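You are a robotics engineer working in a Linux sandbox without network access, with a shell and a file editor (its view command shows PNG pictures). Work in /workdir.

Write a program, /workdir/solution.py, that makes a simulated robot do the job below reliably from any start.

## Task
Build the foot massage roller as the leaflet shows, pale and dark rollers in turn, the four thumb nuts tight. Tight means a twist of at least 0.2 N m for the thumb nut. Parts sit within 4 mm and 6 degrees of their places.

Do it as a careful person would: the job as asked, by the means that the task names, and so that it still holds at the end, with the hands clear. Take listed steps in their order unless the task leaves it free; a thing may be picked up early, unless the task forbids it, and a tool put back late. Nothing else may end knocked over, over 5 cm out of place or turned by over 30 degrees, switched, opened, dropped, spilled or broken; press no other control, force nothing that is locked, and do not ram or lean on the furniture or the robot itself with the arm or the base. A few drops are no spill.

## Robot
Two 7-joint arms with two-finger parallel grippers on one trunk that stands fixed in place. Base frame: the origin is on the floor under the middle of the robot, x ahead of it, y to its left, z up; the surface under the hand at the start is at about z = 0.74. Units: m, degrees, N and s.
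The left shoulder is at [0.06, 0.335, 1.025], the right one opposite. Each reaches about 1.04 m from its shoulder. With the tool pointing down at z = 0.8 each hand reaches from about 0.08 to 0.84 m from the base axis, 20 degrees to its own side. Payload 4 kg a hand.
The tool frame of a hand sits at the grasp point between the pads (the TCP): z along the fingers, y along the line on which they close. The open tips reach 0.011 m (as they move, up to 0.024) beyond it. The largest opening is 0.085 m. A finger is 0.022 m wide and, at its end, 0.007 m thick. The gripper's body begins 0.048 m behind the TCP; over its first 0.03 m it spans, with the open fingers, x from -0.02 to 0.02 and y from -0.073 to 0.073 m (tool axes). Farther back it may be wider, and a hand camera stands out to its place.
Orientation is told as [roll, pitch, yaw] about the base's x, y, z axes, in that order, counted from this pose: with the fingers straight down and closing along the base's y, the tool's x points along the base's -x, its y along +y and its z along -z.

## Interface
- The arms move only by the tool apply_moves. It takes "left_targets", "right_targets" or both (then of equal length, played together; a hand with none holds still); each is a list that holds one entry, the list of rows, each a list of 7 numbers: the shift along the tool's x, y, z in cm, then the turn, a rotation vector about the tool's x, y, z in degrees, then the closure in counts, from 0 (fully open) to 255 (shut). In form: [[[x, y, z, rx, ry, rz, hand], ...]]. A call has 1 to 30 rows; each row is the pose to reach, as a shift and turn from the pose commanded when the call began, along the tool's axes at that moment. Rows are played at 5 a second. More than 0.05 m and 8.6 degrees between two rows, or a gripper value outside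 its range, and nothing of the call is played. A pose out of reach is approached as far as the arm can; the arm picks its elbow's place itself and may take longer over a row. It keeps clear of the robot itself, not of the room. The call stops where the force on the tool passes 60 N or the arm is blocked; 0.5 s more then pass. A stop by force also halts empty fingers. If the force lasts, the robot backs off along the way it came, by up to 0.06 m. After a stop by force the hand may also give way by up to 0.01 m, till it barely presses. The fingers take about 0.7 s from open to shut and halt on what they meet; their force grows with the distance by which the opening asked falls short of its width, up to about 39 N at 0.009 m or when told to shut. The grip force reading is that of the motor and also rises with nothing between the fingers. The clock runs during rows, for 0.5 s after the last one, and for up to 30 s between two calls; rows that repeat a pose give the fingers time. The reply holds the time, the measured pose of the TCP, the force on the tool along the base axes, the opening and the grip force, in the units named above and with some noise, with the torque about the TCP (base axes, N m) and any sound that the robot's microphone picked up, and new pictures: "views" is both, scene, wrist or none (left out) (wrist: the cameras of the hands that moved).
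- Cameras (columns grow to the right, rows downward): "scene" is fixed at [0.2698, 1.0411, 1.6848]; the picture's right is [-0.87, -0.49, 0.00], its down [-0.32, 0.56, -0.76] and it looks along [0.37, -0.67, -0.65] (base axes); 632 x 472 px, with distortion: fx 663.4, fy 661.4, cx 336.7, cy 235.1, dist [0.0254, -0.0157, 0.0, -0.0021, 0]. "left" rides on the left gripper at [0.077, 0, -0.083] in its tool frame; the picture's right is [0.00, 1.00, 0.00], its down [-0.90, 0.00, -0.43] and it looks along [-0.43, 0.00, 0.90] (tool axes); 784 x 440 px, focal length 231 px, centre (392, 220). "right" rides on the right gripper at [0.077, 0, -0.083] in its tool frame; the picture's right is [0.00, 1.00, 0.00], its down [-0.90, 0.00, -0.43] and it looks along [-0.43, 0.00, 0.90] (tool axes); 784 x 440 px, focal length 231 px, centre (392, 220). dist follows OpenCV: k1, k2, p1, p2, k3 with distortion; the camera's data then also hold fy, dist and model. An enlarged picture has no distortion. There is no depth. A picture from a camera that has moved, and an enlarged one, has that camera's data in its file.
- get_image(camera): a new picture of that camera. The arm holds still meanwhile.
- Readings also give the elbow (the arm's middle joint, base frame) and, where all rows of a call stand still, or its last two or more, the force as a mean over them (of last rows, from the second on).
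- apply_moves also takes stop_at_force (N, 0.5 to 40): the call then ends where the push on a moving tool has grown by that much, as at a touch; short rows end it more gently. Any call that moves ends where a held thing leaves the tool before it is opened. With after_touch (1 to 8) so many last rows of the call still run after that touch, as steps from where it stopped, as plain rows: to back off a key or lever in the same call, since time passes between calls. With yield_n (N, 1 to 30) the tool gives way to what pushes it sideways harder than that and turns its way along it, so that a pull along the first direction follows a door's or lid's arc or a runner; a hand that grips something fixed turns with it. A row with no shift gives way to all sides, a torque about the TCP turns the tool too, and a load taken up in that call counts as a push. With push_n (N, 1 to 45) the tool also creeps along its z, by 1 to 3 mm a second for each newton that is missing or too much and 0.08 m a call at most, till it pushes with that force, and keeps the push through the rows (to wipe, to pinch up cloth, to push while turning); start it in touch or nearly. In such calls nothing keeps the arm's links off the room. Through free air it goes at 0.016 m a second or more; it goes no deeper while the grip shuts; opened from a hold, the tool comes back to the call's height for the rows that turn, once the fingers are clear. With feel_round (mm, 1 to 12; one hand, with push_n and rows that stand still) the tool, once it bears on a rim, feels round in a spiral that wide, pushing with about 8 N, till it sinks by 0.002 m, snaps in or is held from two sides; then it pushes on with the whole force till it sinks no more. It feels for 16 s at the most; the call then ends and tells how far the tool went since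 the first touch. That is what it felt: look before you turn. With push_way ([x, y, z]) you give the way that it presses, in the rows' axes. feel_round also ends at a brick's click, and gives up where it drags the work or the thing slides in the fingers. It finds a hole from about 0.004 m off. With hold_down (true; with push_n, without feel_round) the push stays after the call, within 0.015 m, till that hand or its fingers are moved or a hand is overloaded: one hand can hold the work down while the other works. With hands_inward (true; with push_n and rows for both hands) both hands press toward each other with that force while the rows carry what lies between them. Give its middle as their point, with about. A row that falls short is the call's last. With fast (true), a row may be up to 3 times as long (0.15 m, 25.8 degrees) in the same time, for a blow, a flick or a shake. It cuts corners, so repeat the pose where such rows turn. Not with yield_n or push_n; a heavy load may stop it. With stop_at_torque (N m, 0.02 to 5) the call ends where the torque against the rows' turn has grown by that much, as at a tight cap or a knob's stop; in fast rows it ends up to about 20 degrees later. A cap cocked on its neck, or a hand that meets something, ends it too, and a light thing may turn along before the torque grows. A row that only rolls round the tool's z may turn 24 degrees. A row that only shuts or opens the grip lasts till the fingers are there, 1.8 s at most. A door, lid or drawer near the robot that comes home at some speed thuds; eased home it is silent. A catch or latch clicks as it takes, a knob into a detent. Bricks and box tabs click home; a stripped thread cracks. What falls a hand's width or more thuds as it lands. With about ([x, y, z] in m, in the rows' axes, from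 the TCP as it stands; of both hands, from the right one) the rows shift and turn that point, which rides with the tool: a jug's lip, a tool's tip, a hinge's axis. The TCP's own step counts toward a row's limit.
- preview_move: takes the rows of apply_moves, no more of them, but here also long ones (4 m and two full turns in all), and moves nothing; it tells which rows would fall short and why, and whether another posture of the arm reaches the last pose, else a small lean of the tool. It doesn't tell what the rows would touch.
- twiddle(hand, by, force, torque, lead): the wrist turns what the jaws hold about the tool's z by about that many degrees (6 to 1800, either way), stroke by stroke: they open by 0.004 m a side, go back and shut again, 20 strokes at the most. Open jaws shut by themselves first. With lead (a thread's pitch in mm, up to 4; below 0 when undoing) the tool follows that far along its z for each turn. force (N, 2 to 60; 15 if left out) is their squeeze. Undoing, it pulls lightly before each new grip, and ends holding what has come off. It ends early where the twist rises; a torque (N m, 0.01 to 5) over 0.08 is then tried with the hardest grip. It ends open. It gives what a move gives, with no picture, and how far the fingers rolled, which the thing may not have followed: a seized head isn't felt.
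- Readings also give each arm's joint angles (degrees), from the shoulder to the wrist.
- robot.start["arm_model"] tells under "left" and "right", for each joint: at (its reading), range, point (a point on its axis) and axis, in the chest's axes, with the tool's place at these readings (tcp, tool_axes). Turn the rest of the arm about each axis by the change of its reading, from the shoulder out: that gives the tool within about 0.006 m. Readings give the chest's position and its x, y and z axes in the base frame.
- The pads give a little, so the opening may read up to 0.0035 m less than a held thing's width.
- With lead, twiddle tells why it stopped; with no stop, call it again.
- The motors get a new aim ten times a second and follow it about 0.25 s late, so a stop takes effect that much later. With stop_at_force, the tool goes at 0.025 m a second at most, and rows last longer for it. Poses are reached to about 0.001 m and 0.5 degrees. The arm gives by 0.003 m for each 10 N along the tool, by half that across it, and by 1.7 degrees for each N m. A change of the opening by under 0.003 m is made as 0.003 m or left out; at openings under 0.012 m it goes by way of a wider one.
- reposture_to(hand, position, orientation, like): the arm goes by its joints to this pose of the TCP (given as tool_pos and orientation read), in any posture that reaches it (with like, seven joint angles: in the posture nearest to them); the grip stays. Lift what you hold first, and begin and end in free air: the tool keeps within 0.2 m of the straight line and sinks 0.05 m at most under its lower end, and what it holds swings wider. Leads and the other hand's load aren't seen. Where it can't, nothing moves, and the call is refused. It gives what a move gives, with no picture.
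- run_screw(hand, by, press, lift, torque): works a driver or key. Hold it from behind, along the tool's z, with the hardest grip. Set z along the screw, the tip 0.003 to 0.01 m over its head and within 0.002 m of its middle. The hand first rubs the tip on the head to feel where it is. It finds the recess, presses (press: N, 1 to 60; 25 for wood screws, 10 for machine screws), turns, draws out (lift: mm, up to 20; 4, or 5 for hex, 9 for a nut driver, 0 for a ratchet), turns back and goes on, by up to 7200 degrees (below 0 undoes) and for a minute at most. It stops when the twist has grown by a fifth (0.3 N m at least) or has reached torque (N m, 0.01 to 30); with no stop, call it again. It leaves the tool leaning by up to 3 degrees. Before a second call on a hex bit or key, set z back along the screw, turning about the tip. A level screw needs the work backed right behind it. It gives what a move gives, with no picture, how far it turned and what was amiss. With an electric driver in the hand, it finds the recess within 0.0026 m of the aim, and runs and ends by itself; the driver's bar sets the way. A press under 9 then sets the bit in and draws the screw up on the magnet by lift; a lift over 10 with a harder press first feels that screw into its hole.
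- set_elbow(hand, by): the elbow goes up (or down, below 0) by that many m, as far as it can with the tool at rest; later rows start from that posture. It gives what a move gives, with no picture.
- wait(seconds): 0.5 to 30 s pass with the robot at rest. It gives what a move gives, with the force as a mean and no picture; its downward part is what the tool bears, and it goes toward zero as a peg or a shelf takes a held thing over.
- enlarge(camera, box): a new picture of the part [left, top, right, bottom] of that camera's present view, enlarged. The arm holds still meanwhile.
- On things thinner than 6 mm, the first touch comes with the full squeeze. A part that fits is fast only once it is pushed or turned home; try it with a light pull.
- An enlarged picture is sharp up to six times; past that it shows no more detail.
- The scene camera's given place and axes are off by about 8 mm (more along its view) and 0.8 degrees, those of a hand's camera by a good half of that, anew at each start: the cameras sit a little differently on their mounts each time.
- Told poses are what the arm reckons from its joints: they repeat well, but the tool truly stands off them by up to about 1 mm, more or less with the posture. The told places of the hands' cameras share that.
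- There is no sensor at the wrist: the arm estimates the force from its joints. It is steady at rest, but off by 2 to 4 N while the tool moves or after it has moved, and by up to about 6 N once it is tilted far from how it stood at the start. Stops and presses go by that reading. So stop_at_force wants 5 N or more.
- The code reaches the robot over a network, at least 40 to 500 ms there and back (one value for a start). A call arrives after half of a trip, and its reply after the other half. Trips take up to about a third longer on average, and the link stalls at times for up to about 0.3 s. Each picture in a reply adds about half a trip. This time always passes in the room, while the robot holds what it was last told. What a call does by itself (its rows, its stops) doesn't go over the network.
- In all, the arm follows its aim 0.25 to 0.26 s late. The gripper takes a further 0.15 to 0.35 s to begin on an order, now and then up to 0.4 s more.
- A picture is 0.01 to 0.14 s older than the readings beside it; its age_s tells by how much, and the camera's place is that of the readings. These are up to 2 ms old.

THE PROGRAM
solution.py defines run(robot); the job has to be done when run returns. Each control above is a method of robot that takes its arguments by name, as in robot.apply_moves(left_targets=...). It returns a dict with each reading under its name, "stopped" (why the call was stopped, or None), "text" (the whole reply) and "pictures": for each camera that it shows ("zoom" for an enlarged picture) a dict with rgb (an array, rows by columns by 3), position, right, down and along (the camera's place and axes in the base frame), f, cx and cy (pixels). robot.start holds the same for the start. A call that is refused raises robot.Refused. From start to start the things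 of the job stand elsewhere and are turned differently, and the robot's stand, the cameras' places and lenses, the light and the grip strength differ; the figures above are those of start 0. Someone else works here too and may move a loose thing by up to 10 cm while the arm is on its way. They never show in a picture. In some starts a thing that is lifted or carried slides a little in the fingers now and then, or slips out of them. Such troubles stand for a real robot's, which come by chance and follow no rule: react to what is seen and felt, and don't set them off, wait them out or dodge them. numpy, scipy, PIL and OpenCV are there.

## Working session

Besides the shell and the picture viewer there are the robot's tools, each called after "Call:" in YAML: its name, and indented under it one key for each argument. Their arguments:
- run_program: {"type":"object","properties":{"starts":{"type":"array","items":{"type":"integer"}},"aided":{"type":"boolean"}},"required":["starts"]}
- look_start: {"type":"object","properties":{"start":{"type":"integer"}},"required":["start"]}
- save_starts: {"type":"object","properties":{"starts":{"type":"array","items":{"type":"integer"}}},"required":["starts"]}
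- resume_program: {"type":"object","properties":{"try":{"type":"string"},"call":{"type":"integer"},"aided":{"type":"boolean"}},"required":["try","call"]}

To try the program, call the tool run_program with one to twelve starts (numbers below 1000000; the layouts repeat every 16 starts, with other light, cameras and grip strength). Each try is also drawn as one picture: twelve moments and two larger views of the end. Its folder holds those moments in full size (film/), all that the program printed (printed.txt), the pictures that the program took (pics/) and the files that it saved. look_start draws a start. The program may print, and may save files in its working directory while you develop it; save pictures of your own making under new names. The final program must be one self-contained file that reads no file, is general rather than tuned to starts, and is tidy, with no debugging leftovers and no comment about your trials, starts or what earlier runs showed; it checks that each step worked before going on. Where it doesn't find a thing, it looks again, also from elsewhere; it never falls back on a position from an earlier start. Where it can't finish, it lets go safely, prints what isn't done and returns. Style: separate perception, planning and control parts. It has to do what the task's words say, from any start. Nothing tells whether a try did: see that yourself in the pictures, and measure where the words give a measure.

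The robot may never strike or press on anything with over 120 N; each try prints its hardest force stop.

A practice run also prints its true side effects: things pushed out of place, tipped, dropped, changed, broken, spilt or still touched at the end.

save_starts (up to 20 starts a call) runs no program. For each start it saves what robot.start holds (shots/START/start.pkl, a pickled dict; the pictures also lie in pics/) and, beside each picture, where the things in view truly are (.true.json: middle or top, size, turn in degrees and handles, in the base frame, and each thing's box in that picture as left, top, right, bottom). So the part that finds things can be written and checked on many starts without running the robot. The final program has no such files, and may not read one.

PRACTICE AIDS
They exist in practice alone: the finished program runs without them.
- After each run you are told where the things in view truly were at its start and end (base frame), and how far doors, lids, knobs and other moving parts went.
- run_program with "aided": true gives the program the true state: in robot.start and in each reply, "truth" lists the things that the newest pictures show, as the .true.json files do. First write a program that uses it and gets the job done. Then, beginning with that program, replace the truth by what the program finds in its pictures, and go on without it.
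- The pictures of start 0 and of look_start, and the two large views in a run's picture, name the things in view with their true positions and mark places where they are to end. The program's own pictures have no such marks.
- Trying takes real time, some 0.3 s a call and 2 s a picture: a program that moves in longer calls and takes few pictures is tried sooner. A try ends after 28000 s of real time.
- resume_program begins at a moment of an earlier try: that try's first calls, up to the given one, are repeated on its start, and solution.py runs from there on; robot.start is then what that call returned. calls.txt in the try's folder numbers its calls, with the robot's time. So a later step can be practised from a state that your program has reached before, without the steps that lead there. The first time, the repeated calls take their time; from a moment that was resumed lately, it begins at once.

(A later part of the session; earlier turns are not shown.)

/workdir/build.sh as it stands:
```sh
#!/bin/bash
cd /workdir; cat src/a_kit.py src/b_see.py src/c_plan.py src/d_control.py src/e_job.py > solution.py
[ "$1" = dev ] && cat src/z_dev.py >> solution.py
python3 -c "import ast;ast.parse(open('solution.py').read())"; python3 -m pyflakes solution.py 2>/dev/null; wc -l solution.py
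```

```bash
cd /workdir && cat src/d_control.py && cat src/z_dev.py
```

```text
# --------------------------------------------------------------------------------------
# Control
# --------------------------------------------------------------------------------------

READY_JOINTS = [-9, 30, -17, 80, 8, 71, 85]
OPENINGS = ((0.0, 0.0089, 0.0184, 0.0312, 0.0451, 0.0583, 0.0725, 0.0852), (255, 230, 200, 160, 120, 80, 40, 0))
WIDE, SHUT = 0.085, 0.0
ROW_SHIFT, ROW_TURN, MOST_ROWS = 0.04, 7.0, 24


class Arm:
    """One arm with its gripper, its camera and the part that it holds."""

    def __init__(self, robot, side):
        self.robot, self.side, self.name = robot, side, "left" if side == LEFT else "right"
        self.camera, self.opening, self.strength = Camera(), WIDE, 0.0
        self.held, self.held_width = None, 0.0
        self.read(robot.start)
        self.camera_place = (robot.start["pictures"][self.name]["position"] - self.pose.point) @ self.axes

    def read(self, reply):
        """Takes over a reply's readings. The last joint tells how far round the hand is wound."""
        point, angles, self.joints, self.gap, squeeze = (
            reply[f"{self.name}_{name}"] for name in ("tool_pos", "orientation", "joint angles", "finger_gap", "gripper_force"))
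        self.strength = max(self.strength, squeeze)
        self.axes = Rotation.from_euler("xyz", angles, degrees=True).as_matrix() @ FINGERS_DOWN
        self.pose = pose_of(np.array(point), self.axes, self.side * (160 - self.joints[6]))
        self.reply, self.stopped = reply, reply.get("stopped")

    def rows(self, poses):
        """Rows for poses, told from the present one."""
        closure = int(round(np.interp(self.opening, *OPENINGS)))
        return [[[*map(float, 100 * (pose.point - self.pose.point) @ self.axes),
                  *map(float, Rotation.from_matrix(self.axes.T @ pose.axes).as_rotvec(degrees=True)), closure]
                 for pose in poses]]

    def play(self, poses, look=False, **options):
        """Runs through poses in one call."""
        self.read(self.robot.apply_moves(
            **{f"{self.name}_targets": self.rows(poses)}, views="wrist" if look else "none", **options))
        if self.held and self.gap < self.held_width - 0.004:
            kind, self.held = self.held.kind, None
            raise Setback(f"the {kind} part slipped out", self.pose.point)
        if self.stopped and not options:
            raise Setback(f"the {self.name} arm stopped: {self.stopped}", self.pose.point)

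    def way_to(self, pose, shift=ROW_SHIFT):
        turn = np.linalg.norm(pose.angles - self.pose.angles)
        count = int(max(np.linalg.norm(pose.point - self.pose.point) / shift, turn / ROW_TURN)) + 1
        return [self.pose.towards(pose, (index + 1) / count) for index in range(count)]

    def move(self, pose, look=False, shift=ROW_SHIFT):
        """Goes straight to a pose through free air."""
        while len(way := self.way_to(pose, shift)) > MOST_ROWS:
            self.play(way[:MOST_ROWS])
        self.play(way + way[-1:] * look, look)
        if np.linalg.norm(pose.point - self.pose.point) > 0.01 or abs(wrap(pose.yaw - self.pose.yaw)) > 5:
            raise Setback(f"the {self.name} arm fell short", pose.point)

    def rise(self):
        """Comes up to the height of travel, and out of a posture in which the wrist has flipped over."""
        if abs(self.joints[4]) > 90 or self.joints[5] < -5:
            self.get_ready()
        elif self.pose.point[2] < TRAVEL - 0.003:
            self.move(self.pose.at_height(TRAVEL))

    def travel(self, pose, look=False):
        """Goes to a pose at or above the height of travel, rising first."""
        self.rise()
        self.move(pose, look)

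    def look_from(self, pose):
        self.travel(pose, look=True)
        return self.view()

    def descend(self, pose, force, look=False):
        """Goes slowly to a pose, and tells whether it met something before."""
        for _ in range(3):
            height = self.pose.point[2]
            self.play(self.way_to(pose, 0.004)[-30:], look, stop_at_force=force)
            if not self.stopped or self.pose.point[2] > height - 0.001:
                break
        return bool(self.stopped)

    def settle(self, pose, look=False):
        """Takes out what is left between the hand and a pose close by."""
        for _ in range(3):
            if np.linalg.norm((pose.point - self.pose.point)[:2]) < 0.00035 and abs(pose.yaw - self.pose.yaw) < 0.15:
                break
            self.play([self.pose.towards(pose, 0.7)])
        if look:
            self.play([self.pose], look)

    def press_down(self, feel, look=False):
        """Presses the held part straight down; with feel, it also feels round until the part sinks."""
        options = {"feel_round": 3} if feel else {}
        self.play([self.pose] * (2 if feel else 20), look, push_n=6, push_way=[*map(float, -UP @ self.axes)], **options)

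    def set_fingers(self, opening, look=False):
        self.opening = opening
        self.play([self.pose] * 3, look)

    def let_go(self, spare):
        self.held = None
        self.set_fingers(self.held_width + spare)

    def run_down(self, by, torque, pitch):
        """Turns a nut on by strokes, as far as one call takes it or until it bears the torque."""
        self.held = None
        self.read(self.robot.twiddle(hand=self.name, by=by, force=15, torque=torque, lead=pitch))
        self.opening = max(self.gap, 0.038)

    def wring(self):
        """Turns a nut on with the hardest grip, and tells whether it stood so fast that its knurls forced the fingers apart.

        That takes more twist than counts as tight, and is told more surely than the torque.
        """
        self.set_fingers(SHUT)
        if abs(self.gap - 2 * HALF["nut"][0]) > 0.003:
            raise Setback("the fingers have lost the nut", self.pose.point)
        gaps = []
        for _ in range(12):
            self.play([replace(self.pose, yaw=self.pose.yaw - 5)] * 2)
            gaps.append(self.gap)
        self.set_fingers(0.038)
        return (gaps - np.minimum.accumulate(gaps)).max() > 0.0003

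    def get_ready(self):
        """Brings the arm into the posture that all moves start from."""
        home = home_pose(self.side)
        self.play(self.way_to(self.pose.at_height(max(self.pose.point[2], home.point[2]))))
        with suppress(self.robot.Refused):
            self.read(self.robot.reposture_to(hand=self.name, position=[0.5, 0.38 * self.side, home.point[2]],
                                              orientation=[0, 0, 90 * self.side], like=READY_JOINTS))
        self.move(home)

    def go_home(self):
        home = home_pose(self.side)
        if np.linalg.norm(home.point - self.pose.point) > 0.02:
            self.travel(home)

    def view(self):
        """The picture that came with the last move."""
        gripper = [block @ self.axes.T + self.pose.point for block in gripper_blocks(self.gap)]
        return View(self.camera, self.reply["pictures"][self.name], self.pose.point + self.axes @ self.camera_place, gripper)

    @property
    def load(self):
        """The held part as it lies in the room."""
        return replace(self.held, centre=self.pose.point + self.axes @ self.held.centre, axes=self.axes @ self.held.axes)

    @load.setter
    def load(self, part):
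        self.held = replace(part, centre=(part.centre - self.pose.point) @ self.axes, axes=self.axes.T @ part.axes)

    def pose_to_put(self, target, yaw, lift=0.0):
        """The pose with about that yaw in which the held part lies on a target, or so high above it."""
        if target.kind == "nut":
            pose = Pose(target.centre, yaw, round(self.pose.pitch / 5) * 5 if target.posture == self.held.posture else NUT_TIPPING)
        else:
            yaw += wrap(target.yaw - yaw, 180)
            pose = pose_of(target.centre, spin(yaw + 180 * (self.held.axes[0, 0] > 0)) @ self.held.axes.T, yaw)
        return pose.shifted(lift * UP - pose.axes @ self.held.centre)


def move_together(arms, ways, **options):
    """Plays a list of poses with each arm, side by side."""
    targets = {f"{arm.name}_targets": arm.rows(way) for arm, way in zip(arms, ways)}
    reply = arms[0].robot.apply_moves(**targets, views="none", **options)
    for arm in arms:
        arm.read(reply)
    if reply["stopped"]:
        raise Setback(f"the arms stopped: {reply['stopped']}")


# ---- development logging (not part of the final program)
import pickle, time, traceback, sys
np.set_printoptions(precision=1, suppress=True, linewidth=170)
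NAME={'roller base':'base','notched bar':'bar','top rail':'rail','ribbed roller':'pale','studded roller':'dark','thumb nut':'nut'}
LOG=[]; REC=[]; NOW={'clock':0,'truth':[], 'n':0}
def dlog(*a):
    LOG.append(f"#{NOW['n']} t{NOW['clock']:.0f} "+' '.join(str(x) for x in a))
def pack(r):
    r=dict(r); r['pictures']={k:{**p,'rgb':cv2.imencode('.png',p['rgb'])[1]} for k,p in (r.get('pictures') or {}).items()}; return r
class Spy:
    def __init__(s,robot): s.r=robot; s.start=robot.start; s.Refused=robot.Refused; s.live=type(robot).__name__!='Fake'; REC.append(('start',{},pack(robot.start)))
    def __getattr__(s,name):
        def call(**k):
            try: r=getattr(s.r,name)(**k)
            except s.Refused as e: REC.append((name,k,str(e))); dlog('REFUSED',name,e); raise
            NOW['n']+=1; NOW['clock']=r.get('clock',NOW['clock'])
            if r.get('pictures') and 'truth' in r: NOW['truth']=r['truth']
            if s.live: REC.append((name,k,pack(r)))
            o={a:b for a,b in k.items() if 'targets' not in a and a not in('views','push_way')}
            if (o and name!='reposture_to') or r.get('stopped'):
                h='left' if ('left_targets' in k or k.get('hand')=='left') else 'right'
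                extra=[l for l in r['text'].split('\n') if any(w in l for w in('rolled','strokes','sound','felt','since the first'))]
                dlog('   ',name[:7],o,'z',r[h+'_tool_pos'][2],'F',r[h+'_wrist_force'],'gap',r[h+'_finger_gap'],(r.get('stopped') or '')[:60],*extra)
            return r
        return call
def true_of(p):
    T=[t for t in NOW['truth'] if NAME.get(t['name'])==p.kind]
    if not T: return ''
    t=min(T,key=lambda t:np.linalg.norm(t['centre']-p.centre)); d=(p.centre-t['centre'])*1000
    if p.kind=='base': d[2]=0
    return f"err{d} dyaw {0 if p.kind=='nut' else wrap(p.yaw-t['yaw']+(90 if p.kind in ROLLERS else 0),180):.1f} truetilt {t['tilt']}"
_track=track
def track(part,views,others,doubt=LYING,search=0.006):
    was=replace(part); ok=_track(part,views,others,doubt,search); who=sys._getframe(1).f_code.co_name
    if who in('confirm','follow_base'): who=sys._getframe(2).f_code.co_name
    oth=[o for o in others if o is not part]; q=part
    if not ok: q=replace(part); fit([q],views,oth,doubt,search)
    if ok or who!='discover': dlog(' ',who,part.kind,'ok' if ok else 'FAIL',(q.centre*1000),f'tilt {q.tilt:.1f} sup {support(q,views,oth):.2f} moved',was.to_local(q.centre)*1000,f'px {picture_shift(was,q,views[0]):.1f}',true_of(q))
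    return ok
def _wrap(cls,name,after=None):
    f=getattr(cls,name)
    def g(self,*a,**k):
        if not after: dlog(name,*[getattr(x,'name',None) or (f'{x.kind}{x.centre*1000} {x.yaw:.0f}' if isinstance(x,Part) else x if isinstance(x,(Grasp,Setback)) else '') for x in a])
        r=f(self,*a,**k)
        if after: dlog('  ',name,after(self,r,*a))
        return r
    setattr(cls,name,g)
for n in ('fill','pick','put_down','tip_bar','recover','draw_base','survey'): _wrap(Job,n)
_wrap(Arm,'settle',lambda s,r,p,*a:f'{(s.pose.point-p.point)*1000} {s.pose.yaw-p.yaw:.2f}')
_wrap(Job,'set_nut',lambda s,r,arm,t,y:f'held {arm.held.centre*1000} foot {arm.load.foot:.4f}')
_wring=Arm.wring
def wring(s):
    n=len(REC); r=_wring(s); dlog('   wring',r,' '.join(f"{x[2][s.name+'_finger_gap']*1000:.1f}" for x in REC[n:]),'T',f"{np.mean([x[2][s.name+'_torque'][2] for x in REC[n+1:-1]] or [0]):.2f}",'grip',max([x[2][s.name+'_gripper_force'] for x in REC[n:]],default=0)); return r
Arm.wring=wring
_tell=tell_nut_posture
def tell_nut_posture(nut,views,others):
    was=nut.posture; _tell(nut,views,others)
    if was or nut.posture: dlog('   posture',was,'->',nut.posture,nut.centre*1000,f'{nut.yaw:.0f}',true_of(nut))
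_tellb=tell_bar_posture
def tell_bar_posture(bar,views,others):
    was=bar.posture; _tellb(bar,views,others)
    if was or bar.posture: dlog('   bar posture',was,'->',bar.posture,bar.centre*1000,f'{bar.yaw:.0f}',true_of(bar))
_run=run
def run(robot):
    t=time.process_time()
    try: _run(Spy(robot))
    except BaseException: traceback.print_exc(file=sys.stdout)
    print(f"clock {NOW['clock']:.0f} calls {NOW['n']} cpu {time.process_time()-t:.0f}")
    if type(robot).__name__!='Fake':
        open('log.txt','w').write('\n'.join(LOG)+'\n'); pickle.dump(REC,open('rec.pkl','wb'))
```

```bash
cd /workdir && cat src/e_job.py
```

```text
# --------------------------------------------------------------------------------------
# The job
# --------------------------------------------------------------------------------------

IN_HAND = np.array([0.001, 0.0005, 0.005, 1e-5, 0.05, 0.005])
ATTEMPTS = 7
NUT_TORQUE, NUT_PITCH, NUT_SINK = 0.35, 1.0, 0.0033
FIRM_GRIP = 30.0


class Job:
    """Fills the base's seats in the leaflet's order, checking each and mending what goes wrong."""

    def __init__(self, robot):
        self.robot, self.scene, self.calibrated = robot, Scene(), False
        self.arms = {side: Arm(robot, side) for side in (LEFT, RIGHT)}

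    def arm(self, side):
        """The arm of that side, with the other one out of its way."""
        self.arms[-side].go_home()
        return self.arms[side]

    def still_to_do(self):
        return [seat for seat in SEATS if seat not in self.scene.filled]

    # Finding the parts

    def sweep(self, number):
        views = []
        for side in self.arms:
            arm = self.arm(side)
            arm.opening = WIDE
            seen = [arm.look_from(pose) for pose in survey_poses(side, number)]
            if arm.camera.table is None:
                arm.camera.table = table_colour(seen)
            views += seen
        return views

    def calibrate(self, views):
        """Finds the base, and from views of it the error of both cameras."""
        scene = self.scene
        for guess in candidates("base", views, scene.MIDDLE, scene.EXTENT)[:1]:
            for side in (RIGHT, LEFT):
                arm = self.arm(side)
                own = [view for view in views if view.camera is arm.camera]
                own += [arm.look_from(pose) for pose in calibration_poses(side, guess)]
                fit([guess], own, search=0.016, calibrate=True)
                arm.camera.margin = 0.002
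                fit([guess], own, search=0.004, calibrate=True)
                if support(guess, own) < 0.6:
                    arm.camera.error = np.zeros(6)
                    return False
            return True
        return False

    def survey(self):
        """Looks for all parts, sweeping the table from up to three lines of sight."""
        scene, all_views = self.scene, []
        for number in range(3):
            views = self.sweep(number)
            self.calibrated = self.calibrated or self.calibrate(views)
            if not self.calibrated:
                continue
            scene.find_base(views, scene.MIDDLE, scene.EXTENT)
            scene.review(views, [] if all_views else list(scene.loose))
            scene.take_stock(views, scene.MIDDLE, scene.EXTENT)
            all_views += views
            if scene.base and not scene.missing():
                break
        if not scene.base:
            raise Setback("the base is not to be found")
        scene.map_ground(all_views)

    def look_around(self, place):
        """Checks the parts near a place, and looks for the missing ones there."""
        scene, radius = self.scene, np.array([0.2, 0.2])
        arm = self.arm(LEFT if place[1] > 0 else RIGHT)
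        arm.opening = WIDE
        views = [arm.look_from(viewpoint(np.clip(place[0] + dx, 0.56, 0.78), place[1] + dy * arm.side, 0.29, 180 * arm.side))
                 for dx, dy in ((0.0, -0.09), (-0.07, 0.0), (0.03, 0.0), (0.0, 0.09))]
        if scene.base.distance(place) < 0.08:
            scene.find_base(views, scene.base.centre[:2], radius)
        scene.review(views, [part for part in scene.loose if part.distance(place) < 0.12])
        scene.take_stock(views, place[:2], radius)

    def recover(self, setback):
        """Empties the hands and brings what is known of the table up to date."""
        for arm in self.arms.values():
            self.empty_hand(arm)
        if setback.place is not None:
            self.look_around(setback.place)
        if setback.place is None or self.scene.missing():
            self.survey()

    def empty_hand(self, arm):
        if arm.held:
            arm.rise()
            self.put_down(arm, arm.side)
        elif arm.opening == SHUT:
            arm.set_fingers(arm.gap + 0.010)
        arm.rise()

    # Taking and moving loose parts

    def confirm(self, arm, part, search=0.006):
        """Makes sure from the arm's last picture that a part lies where it was, and refines its place."""
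        view, others = arm.view(), self.scene.things()
        if in_sight(part, view, others) and not track(part, [view], others, search=search):
            raise Setback(f"the {part.kind} part is not where it was", part.centre)
        if part.kind == "nut" and part.foot < TABLE + 0.005 and in_sight(part, view, others):
            before = replace(part)
            tell_nut_posture(part, [view], others)
            if part.posture != before.posture or (not part.round and part.axes[:, 0] @ before.axes[:, 0] < 0.7):
                raise Setback("the nut lies otherwise than it seemed", part.centre)

    def pick(self, part, grasp):
        """Comes down on a part in stages, looking at each, and grips it."""
        arm = self.arm(grasp.side)
        arm.opening = grasp.opening(part)
        arm.travel(grasp.pose(part).at_height(max(TRAVEL, part.top + 0.05)), look=True)
        self.confirm(arm, part)
        arm.move(grasp.pose(part).shifted((2 * part.half[2] + 0.006) * UP), look=True, shift=0.02)
        self.confirm(arm, part)
        if arm.descend(grasp.pose(part), 12, look=True):
            raise Setback(f"the fingers met something at the {part.kind} part", part.centre)
        self.confirm(arm, part, 0.003)
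        arm.settle(grasp.pose(part))
        arm.set_fingers(SHUT, look=True)
        if abs(arm.gap - grasp.width(part)) > 0.003:
            raise Setback(f"the fingers did not shut on the {part.kind} part", part.centre)
        forward = ahead(arm.pose.yaw)
        if part.round:
            part.axes = spin(arm.pose.yaw + 180)
        elif part.posture != ON_SIDE and part.axes[:, 0] @ forward < 0:
            part.axes = part.axes @ spin(180)
        track(part, [arm.view()], self.scene.things(), search=0.002)
        self.scene.loose.remove(part)
        arm.load, arm.held_width = part, grasp.width(part)

    def check_load(self, arm):
        """Sees from the arm's last picture how the held part has slid."""
        load, view = arm.load, arm.view()
        if track(load, [view], (), IN_HAND, 0.005) and picture_shift(arm.load, load, view) > 1.5:
            arm.load = load

    def carry(self, arm, target, yaw, foot):
        """Lifts the held part, and brings it over a target with its foot at some height or more."""
        end = arm.pose_to_put(target, yaw, foot - target.foot)
        height = max(end.point[2], self.scene.carrying_height(arm.pose, end, arm.held))
        arm.move(arm.pose.at_height(max(height, arm.pose.point[2])), shift=0.02)
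        arm.move(end.at_height(height), look=True)

    def place_to_lay(self, arm, taker, kept_free):
        """The nearest free spot where an arm can lay its load for a hand, else its own, to take it; and its yaw for that."""
        for side in dict.fromkeys((taker, arm.side)):
            for spot, grasp in self.scene.free_spots(arm.load, side, kept_free, arm.side):
                if spot.kind == "nut" and spot.posture != UPRIGHT:
                    facing = arm.side * (arm.load.yaw + 180 - arm.pose.yaw)
                    yaws = [90 if LEAST_YAW < (90 + facing) % 360 < MOST_YAW else 230]
                else:
                    yaws = [grasp.yaw * side, 90, 180] if spot.round else [180]
                for yaw in yaws:
                    pose = arm.pose_to_put(spot, arm.side * yaw)
                    if pose.within_reach(arm.side) and clearance(pose, arm.gap + 0.010, self.scene.obstacles()) > 0.001:
                        return spot, arm.side * yaw
        raise Setback("there is no free place on the table")

    def put_down(self, arm, taker, kept_free=(), tipped=False):
        """Lays the held part on the table; a nut may be tipped towards upright by a quarter as well."""
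        spot, yaw = self.place_to_lay(arm, taker, kept_free)
        self.carry(arm, spot, yaw, TABLE)
        self.check_load(arm)
        spot = lying(spot.kind, *spot.centre[:2], arm.load.yaw, posture=spot.posture - tipped)
        if tipped:
            arm.move(arm.pose_to_put(spot, yaw, 0.015))
        arm.descend(arm.pose_to_put(spot, yaw, -0.001), 9)
        arm.let_go(0.010)
        self.scene.loose.append(spot)

    def tip_bar(self, arm):
        """Stands the held bar on one edge on the base's board, and lets it sink onto its next face."""
        base = self.scene.base
        spot = bar_tipping_spot(base, arm.held.posture)
        yaw = arm.side * 180 + (-90 if arm.held.axes[0, 0] > 0 else 90)
        self.carry(arm, spot, yaw, STUD_TIP + 0.01)
        pose = bar_tipping_pose(arm.pose_to_put(spot, yaw), spot)
        arm.move(pose.shifted(0.015 * UP), shift=0.01)
        arm.descend(pose.shifted(-0.001 * UP), 9)
        arm.let_go(0.004)
        arm.move(pose.shifted(0.002 * UP - 0.03 * spot.axes[:, 1]), shift=0.004)
        self.scene.loose.append(bar_tipping_spot(base, spot.posture - 1, spot.half[1] + spot.half[2]))
        arm.rise()
        self.look_around(spot.centre)

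    def relocate(self, part, side, kept_free=()):
        """Moves a part to a free place where a hand can take it, or one step nearer to lying upright."""
        tumbled = part.posture != UPRIGHT
        for proper, mover in product((True, False), (side, -side)):
            if grasp := grasp_for(part, mover, self.scene.obstacles(), proper):
                self.pick(part, grasp)
                if proper and tumbled and part.kind == "bar":
                    return self.tip_bar(self.arms[mover])
                return self.put_down(self.arms[mover], mover if tumbled else side, kept_free, proper and tumbled)
        raise Setback(f"the {part.kind} part cannot be taken where it lies")

    def fetch(self, seat):
        """Takes a part for a seat: the nearest that lies well, else one that is moved first."""
        scene = self.scene
        goal = seat.part_on(scene.base).centre
        for _ in range(6):
            parts = sorted((part for part in scene.loose if part.kind == seat.kind),
                           key=lambda part: np.linalg.norm(part.centre - goal) - 10 * (part.foot > TABLE + 0.012))
            if not parts:
                break
            for part in parts:
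                level = part.posture == UPRIGHT and (part.tilt < 4 or part.kind != "nut")
                if level and (grasp := grasp_for(part, seat.side, scene.obstacles(), True)):
                    return self.pick(part, grasp)
            self.relocate(parts[0], seat.side)
        raise Setback(f"no {seat.kind} part is at hand")

    # Bringing the base within reach

    def draw_base(self, goal):
        """Pinches the two near studs and slides the base to a goal."""
        base, arms = self.scene.base, list(self.arms.values())
        for height in (TRAVEL, STUD_TIP + 0.032):
            for arm in arms:
                arm.opening = 0.04
                arm.move(drawing_pose(base, arm.side).at_height(height), look=True)
                self.confirm(arm, base)
        for arm in arms:
            if arm.descend(drawing_pose(base, arm.side), 12):
                raise Setback("the fingers met something at a stud", base.centre)
        for arm in arms:
            arm.opening = SHUT
        move_together(arms, [[arm.pose] * 5 for arm in arms])
        if not all(0.003 < arm.gap < 0.009 for arm in arms):
            raise Setback("the fingers did not shut on the studs", base.centre)
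        path = base_path(base, goal, 20)
        move_together(arms, [[drawing_pose(step, arm.side) for step in path] for arm in arms])
        self.scene.base = goal
        for arm in arms:
            arm.opening = 0.03
        move_together(arms, [[arm.pose] * 3 for arm in arms])
        for arm in arms:
            arm.move(arm.pose.at_height(TRAVEL + 0.02), look=True)
        self.confirm(arms[-1], goal)

    def bring_base_near(self):
        scene = self.scene
        if seats_within_reach(scene.base):
            return
        goal = scene.base_goal()
        while nut := scene.nut_in_the_way(goal):
            self.relocate(nut, LEFT if nut.centre[1] > goal.centre[1] else RIGHT, base_path(scene.base, goal))
        for arm in self.arms.values():
            arm.go_home()
        self.draw_base(goal)

    # Filling the seats

    def seated(self, seat, views):
        """The part that the views show in a seat, if it sits well there; else None."""
        part = seat.part_on(self.scene.base)
        others = [thing for thing in self.scene.things() if thing.kind != part.kind or not thing.overlaps(part)]
        return part if track(part, views, others, SEATED, 0.004) and seat.has_seated(part, self.scene.base) else None

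    def inspect(self, arm, seat):
        """Views over a seat with the empty hand, from which the base's place is refined."""
        base, outward = self.scene.base, np.sign([seat.x, seat.y, 1.0])
        if seat.kind in BEAMS:
            shifts = [[-0.12, 0.02 * outward[1], 0.0], [-0.08, -0.09 * outward[1], 0.0], [0.0, 0.02 * outward[1], -0.01]]
        elif seat.kind in ROLLERS:
            shifts = [[0.0, -0.11, 0.02], [0.0, 0.0, 0.0]]
        else:
            shifts = [[0.09 * outward[0], -0.03, 0.0], [0.0, 0.0, -0.01]]
        pose = seat.hand_pose(base).at_height(TRAVEL + 0.01)
        arm.opening = 0.06
        views = [arm.look_from(pose.shifted(base.axes @ shift)) for shift in shifts]
        if not self.scene.follow_base(views, [seat]):
            raise Setback("the base is not where it was", base.centre)
        return views

    def aim(self, arm, seat):
        """Where a seat's part has to go, as the arm that will set it sees it."""
        scene = self.scene
        views = self.inspect(arm, seat)
        target = seat.part_on(scene.base)
        if seat.kind in ROLLERS:
            bars = [self.seated(bar, views) for bar in SEATS if bar.kind == "bar"]
            if all(bars):
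                middle = (bars[0].centre + bars[1].centre) / 2
                target.centre = target.centre + (middle - scene.base.centre) * [1, 1, 0]
        return target

    def base_stays(self, arm):
        """Makes sure from the arm's last picture that the base has not moved since it was aimed at."""
        base = replace(self.scene.base)
        others = self.scene.things()[1:] + [arm.load]
        view = arm.view()
        if in_sight(base, view, others) and not (
                track(base, [view], others, RESTING, 0.003) and np.linalg.norm(base.centre - self.scene.base.centre) < 0.002):
            raise Setback("the base has moved", base.centre)

    def press_home(self, arm, target, margins):
        """Presses the held part into its seat, then feels for it, once for each margin by which it still stands too high."""
        for attempt, margin in enumerate(margins):
            if arm.load.centre[2] > target.centre[2] + margin:
                arm.press_down(feel=attempt > 0)
        if arm.load.centre[2] > target.centre[2] + 0.012:
            raise Setback(f"the {target.kind} part does not go down into its seat", target.centre)

    def set_beam(self, arm, target, yaw):
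        """Threads a bar or rail onto two studs and takes it down to its seat."""
        self.carry(arm, target, yaw, STUD_TIP + 0.02)
        self.base_stays(arm)
        self.check_load(arm)
        over = STUD_TIP + 0.005 - target.foot
        arm.move(arm.pose_to_put(target, yaw, over), look=True, shift=0.01)
        self.check_load(arm)
        arm.settle(arm.pose_to_put(target, yaw, over))
        arm.descend(arm.pose_to_put(target, yaw, -0.003), 9)
        self.press_home(arm, target, (0.002, 0.004, 0.004, 0.006, 0.006))
        arm.let_go(0.008)

    def set_roller(self, arm, target, yaw):
        """Lowers a roller between the bars until its axle lies in the notches."""
        self.carry(arm, target, yaw, STUD_TIP + 0.01)
        self.base_stays(arm)
        self.check_load(arm)
        arm.move(arm.pose_to_put(target, yaw, 0.026), shift=0.01)
        arm.settle(arm.pose_to_put(target, yaw, 0.026))
        arm.descend(arm.pose_to_put(target, yaw, -0.003), 7)
        self.press_home(arm, target, (0.008, 0.008, 0.008))
        arm.let_go(0.010)

    def set_nut(self, arm, target, yaw):
        """Puts a nut on its stud's tip, so that it sinks onto the thread."""
        for place in self.scene.way_inboard(arm.load, arm.side):
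            if arm.pose_to_put(place, arm.pose.yaw).within_reach(arm.side):
                self.carry(arm, place, arm.pose.yaw, TABLE)
        self.carry(arm, target, yaw, STUD_TIP + 0.025)
        self.base_stays(arm)
        self.check_load(arm)
        if arm.load.tilt > 4 or arm.held.centre[2] > 0.0235 or np.hypot(*arm.held.centre[:2]) > 0.0015:
            raise Setback("the nut has slid in the fingers", target.centre)
        on_tip = STUD_TIP - target.foot
        arm.move(arm.pose_to_put(target, yaw, on_tip + 0.004), shift=0.01)
        arm.settle(arm.pose_to_put(target, yaw, on_tip + 0.004))
        arm.descend(arm.pose_to_put(target, yaw, on_tip - NUT_SINK - 0.003), 6, look=True)
        self.check_load(arm)
        if arm.load.foot > STUD_TIP - 0.002:
            arm.press_down(feel=True, look=True)
            self.check_load(arm)
        if arm.load.foot > STUD_TIP - 0.002:
            raise Setback("the nut does not find its stud", target.centre)

    def bring(self, arm, seat):
        """Fetches a part and sets it into a seat. A nut is left in the fingers."""
        target = self.aim(arm, seat)
        self.fetch(seat)
        set_part = self.set_beam if seat.kind in BEAMS else self.set_roller if seat.kind in ROLLERS else self.set_nut
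        set_part(arm, target, seat.hand_yaw(self.scene.base))
        self.scene.loose.append(target)
        return target

    def tighten(self, arm, seat):
        """Runs a nut down its stud until it stands fast in several hard turns on end; a weak grip takes more of them."""
        if not arm.held:
            self.inspect(arm, seat)
        pose = seat.hand_pose(self.scene.base).shifted(0.0015 * UP)
        if not arm.held:
            arm.opening = 0.04
            arm.move(pose.at_height(TRAVEL - 0.01))
            if arm.descend(pose, 12):
                raise Setback("the fingers met something at the nut", pose.point)
        for _ in range(7):
            arm.run_down(1080, NUT_TORQUE, NUT_PITCH)
            for _ in range(2 if arm.strength > FIRM_GRIP else 6):
                arm.move(replace(pose, point=arm.pose.point).at_height(pose.point[2]))
                if not arm.wring():
                    break
            else:
                return
        raise Setback(f"the {seat.name} does not come tight", pose.point)

    def fill(self, seat):
        """Brings a part unless the seat has taken one already, twists a nut tight, and checks the outcome."""
        scene, arm = self.scene, self.arm(seat.side)
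        part = scene.part_in(seat)
        seen_seated = part and seat.has_seated(part, scene.base)
        part = part or self.bring(arm, seat)
        if seat.kind == "nut":
            self.tighten(arm, seat)
        if not seen_seated and not self.seated(seat, self.inspect(arm, seat)):
            raise Setback(f"the {seat.name} does not sit in its place", part.centre)
        scene.loose.remove(part)
        scene.filled.append(seat)

    def build(self):
        for arm in self.arms.values():
            arm.get_ready()
        self.survey()
        setback, failures = None, 0
        while self.still_to_do() and failures < ATTEMPTS:
            try:
                if setback:
                    self.recover(setback)
                self.bring_base_near()
                self.fill(self.still_to_do()[0])
                setback, failures = None, 0
            except (Setback, self.robot.Refused) as trouble:
                setback, failures = trouble if isinstance(trouble, Setback) else Setback(trouble), failures + 1
                print(f"{self.still_to_do()[0].name}: {trouble}")

    def retire(self):
        for arm in self.arms.values():
            for step in (self.empty_hand, Arm.go_home):
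                with suppress(Setback, self.robot.Refused):
                    step(arm)


def run(robot):
    job = Job(robot)
    try:
        job.build()
    except (Setback, robot.Refused) as trouble:
        print(f"Stopped: {trouble}")
    job.retire()
    left_over = [seat.name for seat in job.still_to_do()]
    print(f"Not done: {', '.join(left_over)}." if left_over else "The foot massage roller is built.")
```

```bash
cd /workdir && cp -r src src_bak_ctx6 && ./build.sh dev && tail -3 solution.py
```

```text
1722 solution.py
    print(f"clock {NOW['clock']:.0f} calls {NOW['n']} cpu {time.process_time()-t:.0f}")
    if type(robot).__name__!='Fake':
        open('log.txt','w').write('\n'.join(LOG)+'\n'); pickle.dump(REC,open('rec.pkl','wb'))
```

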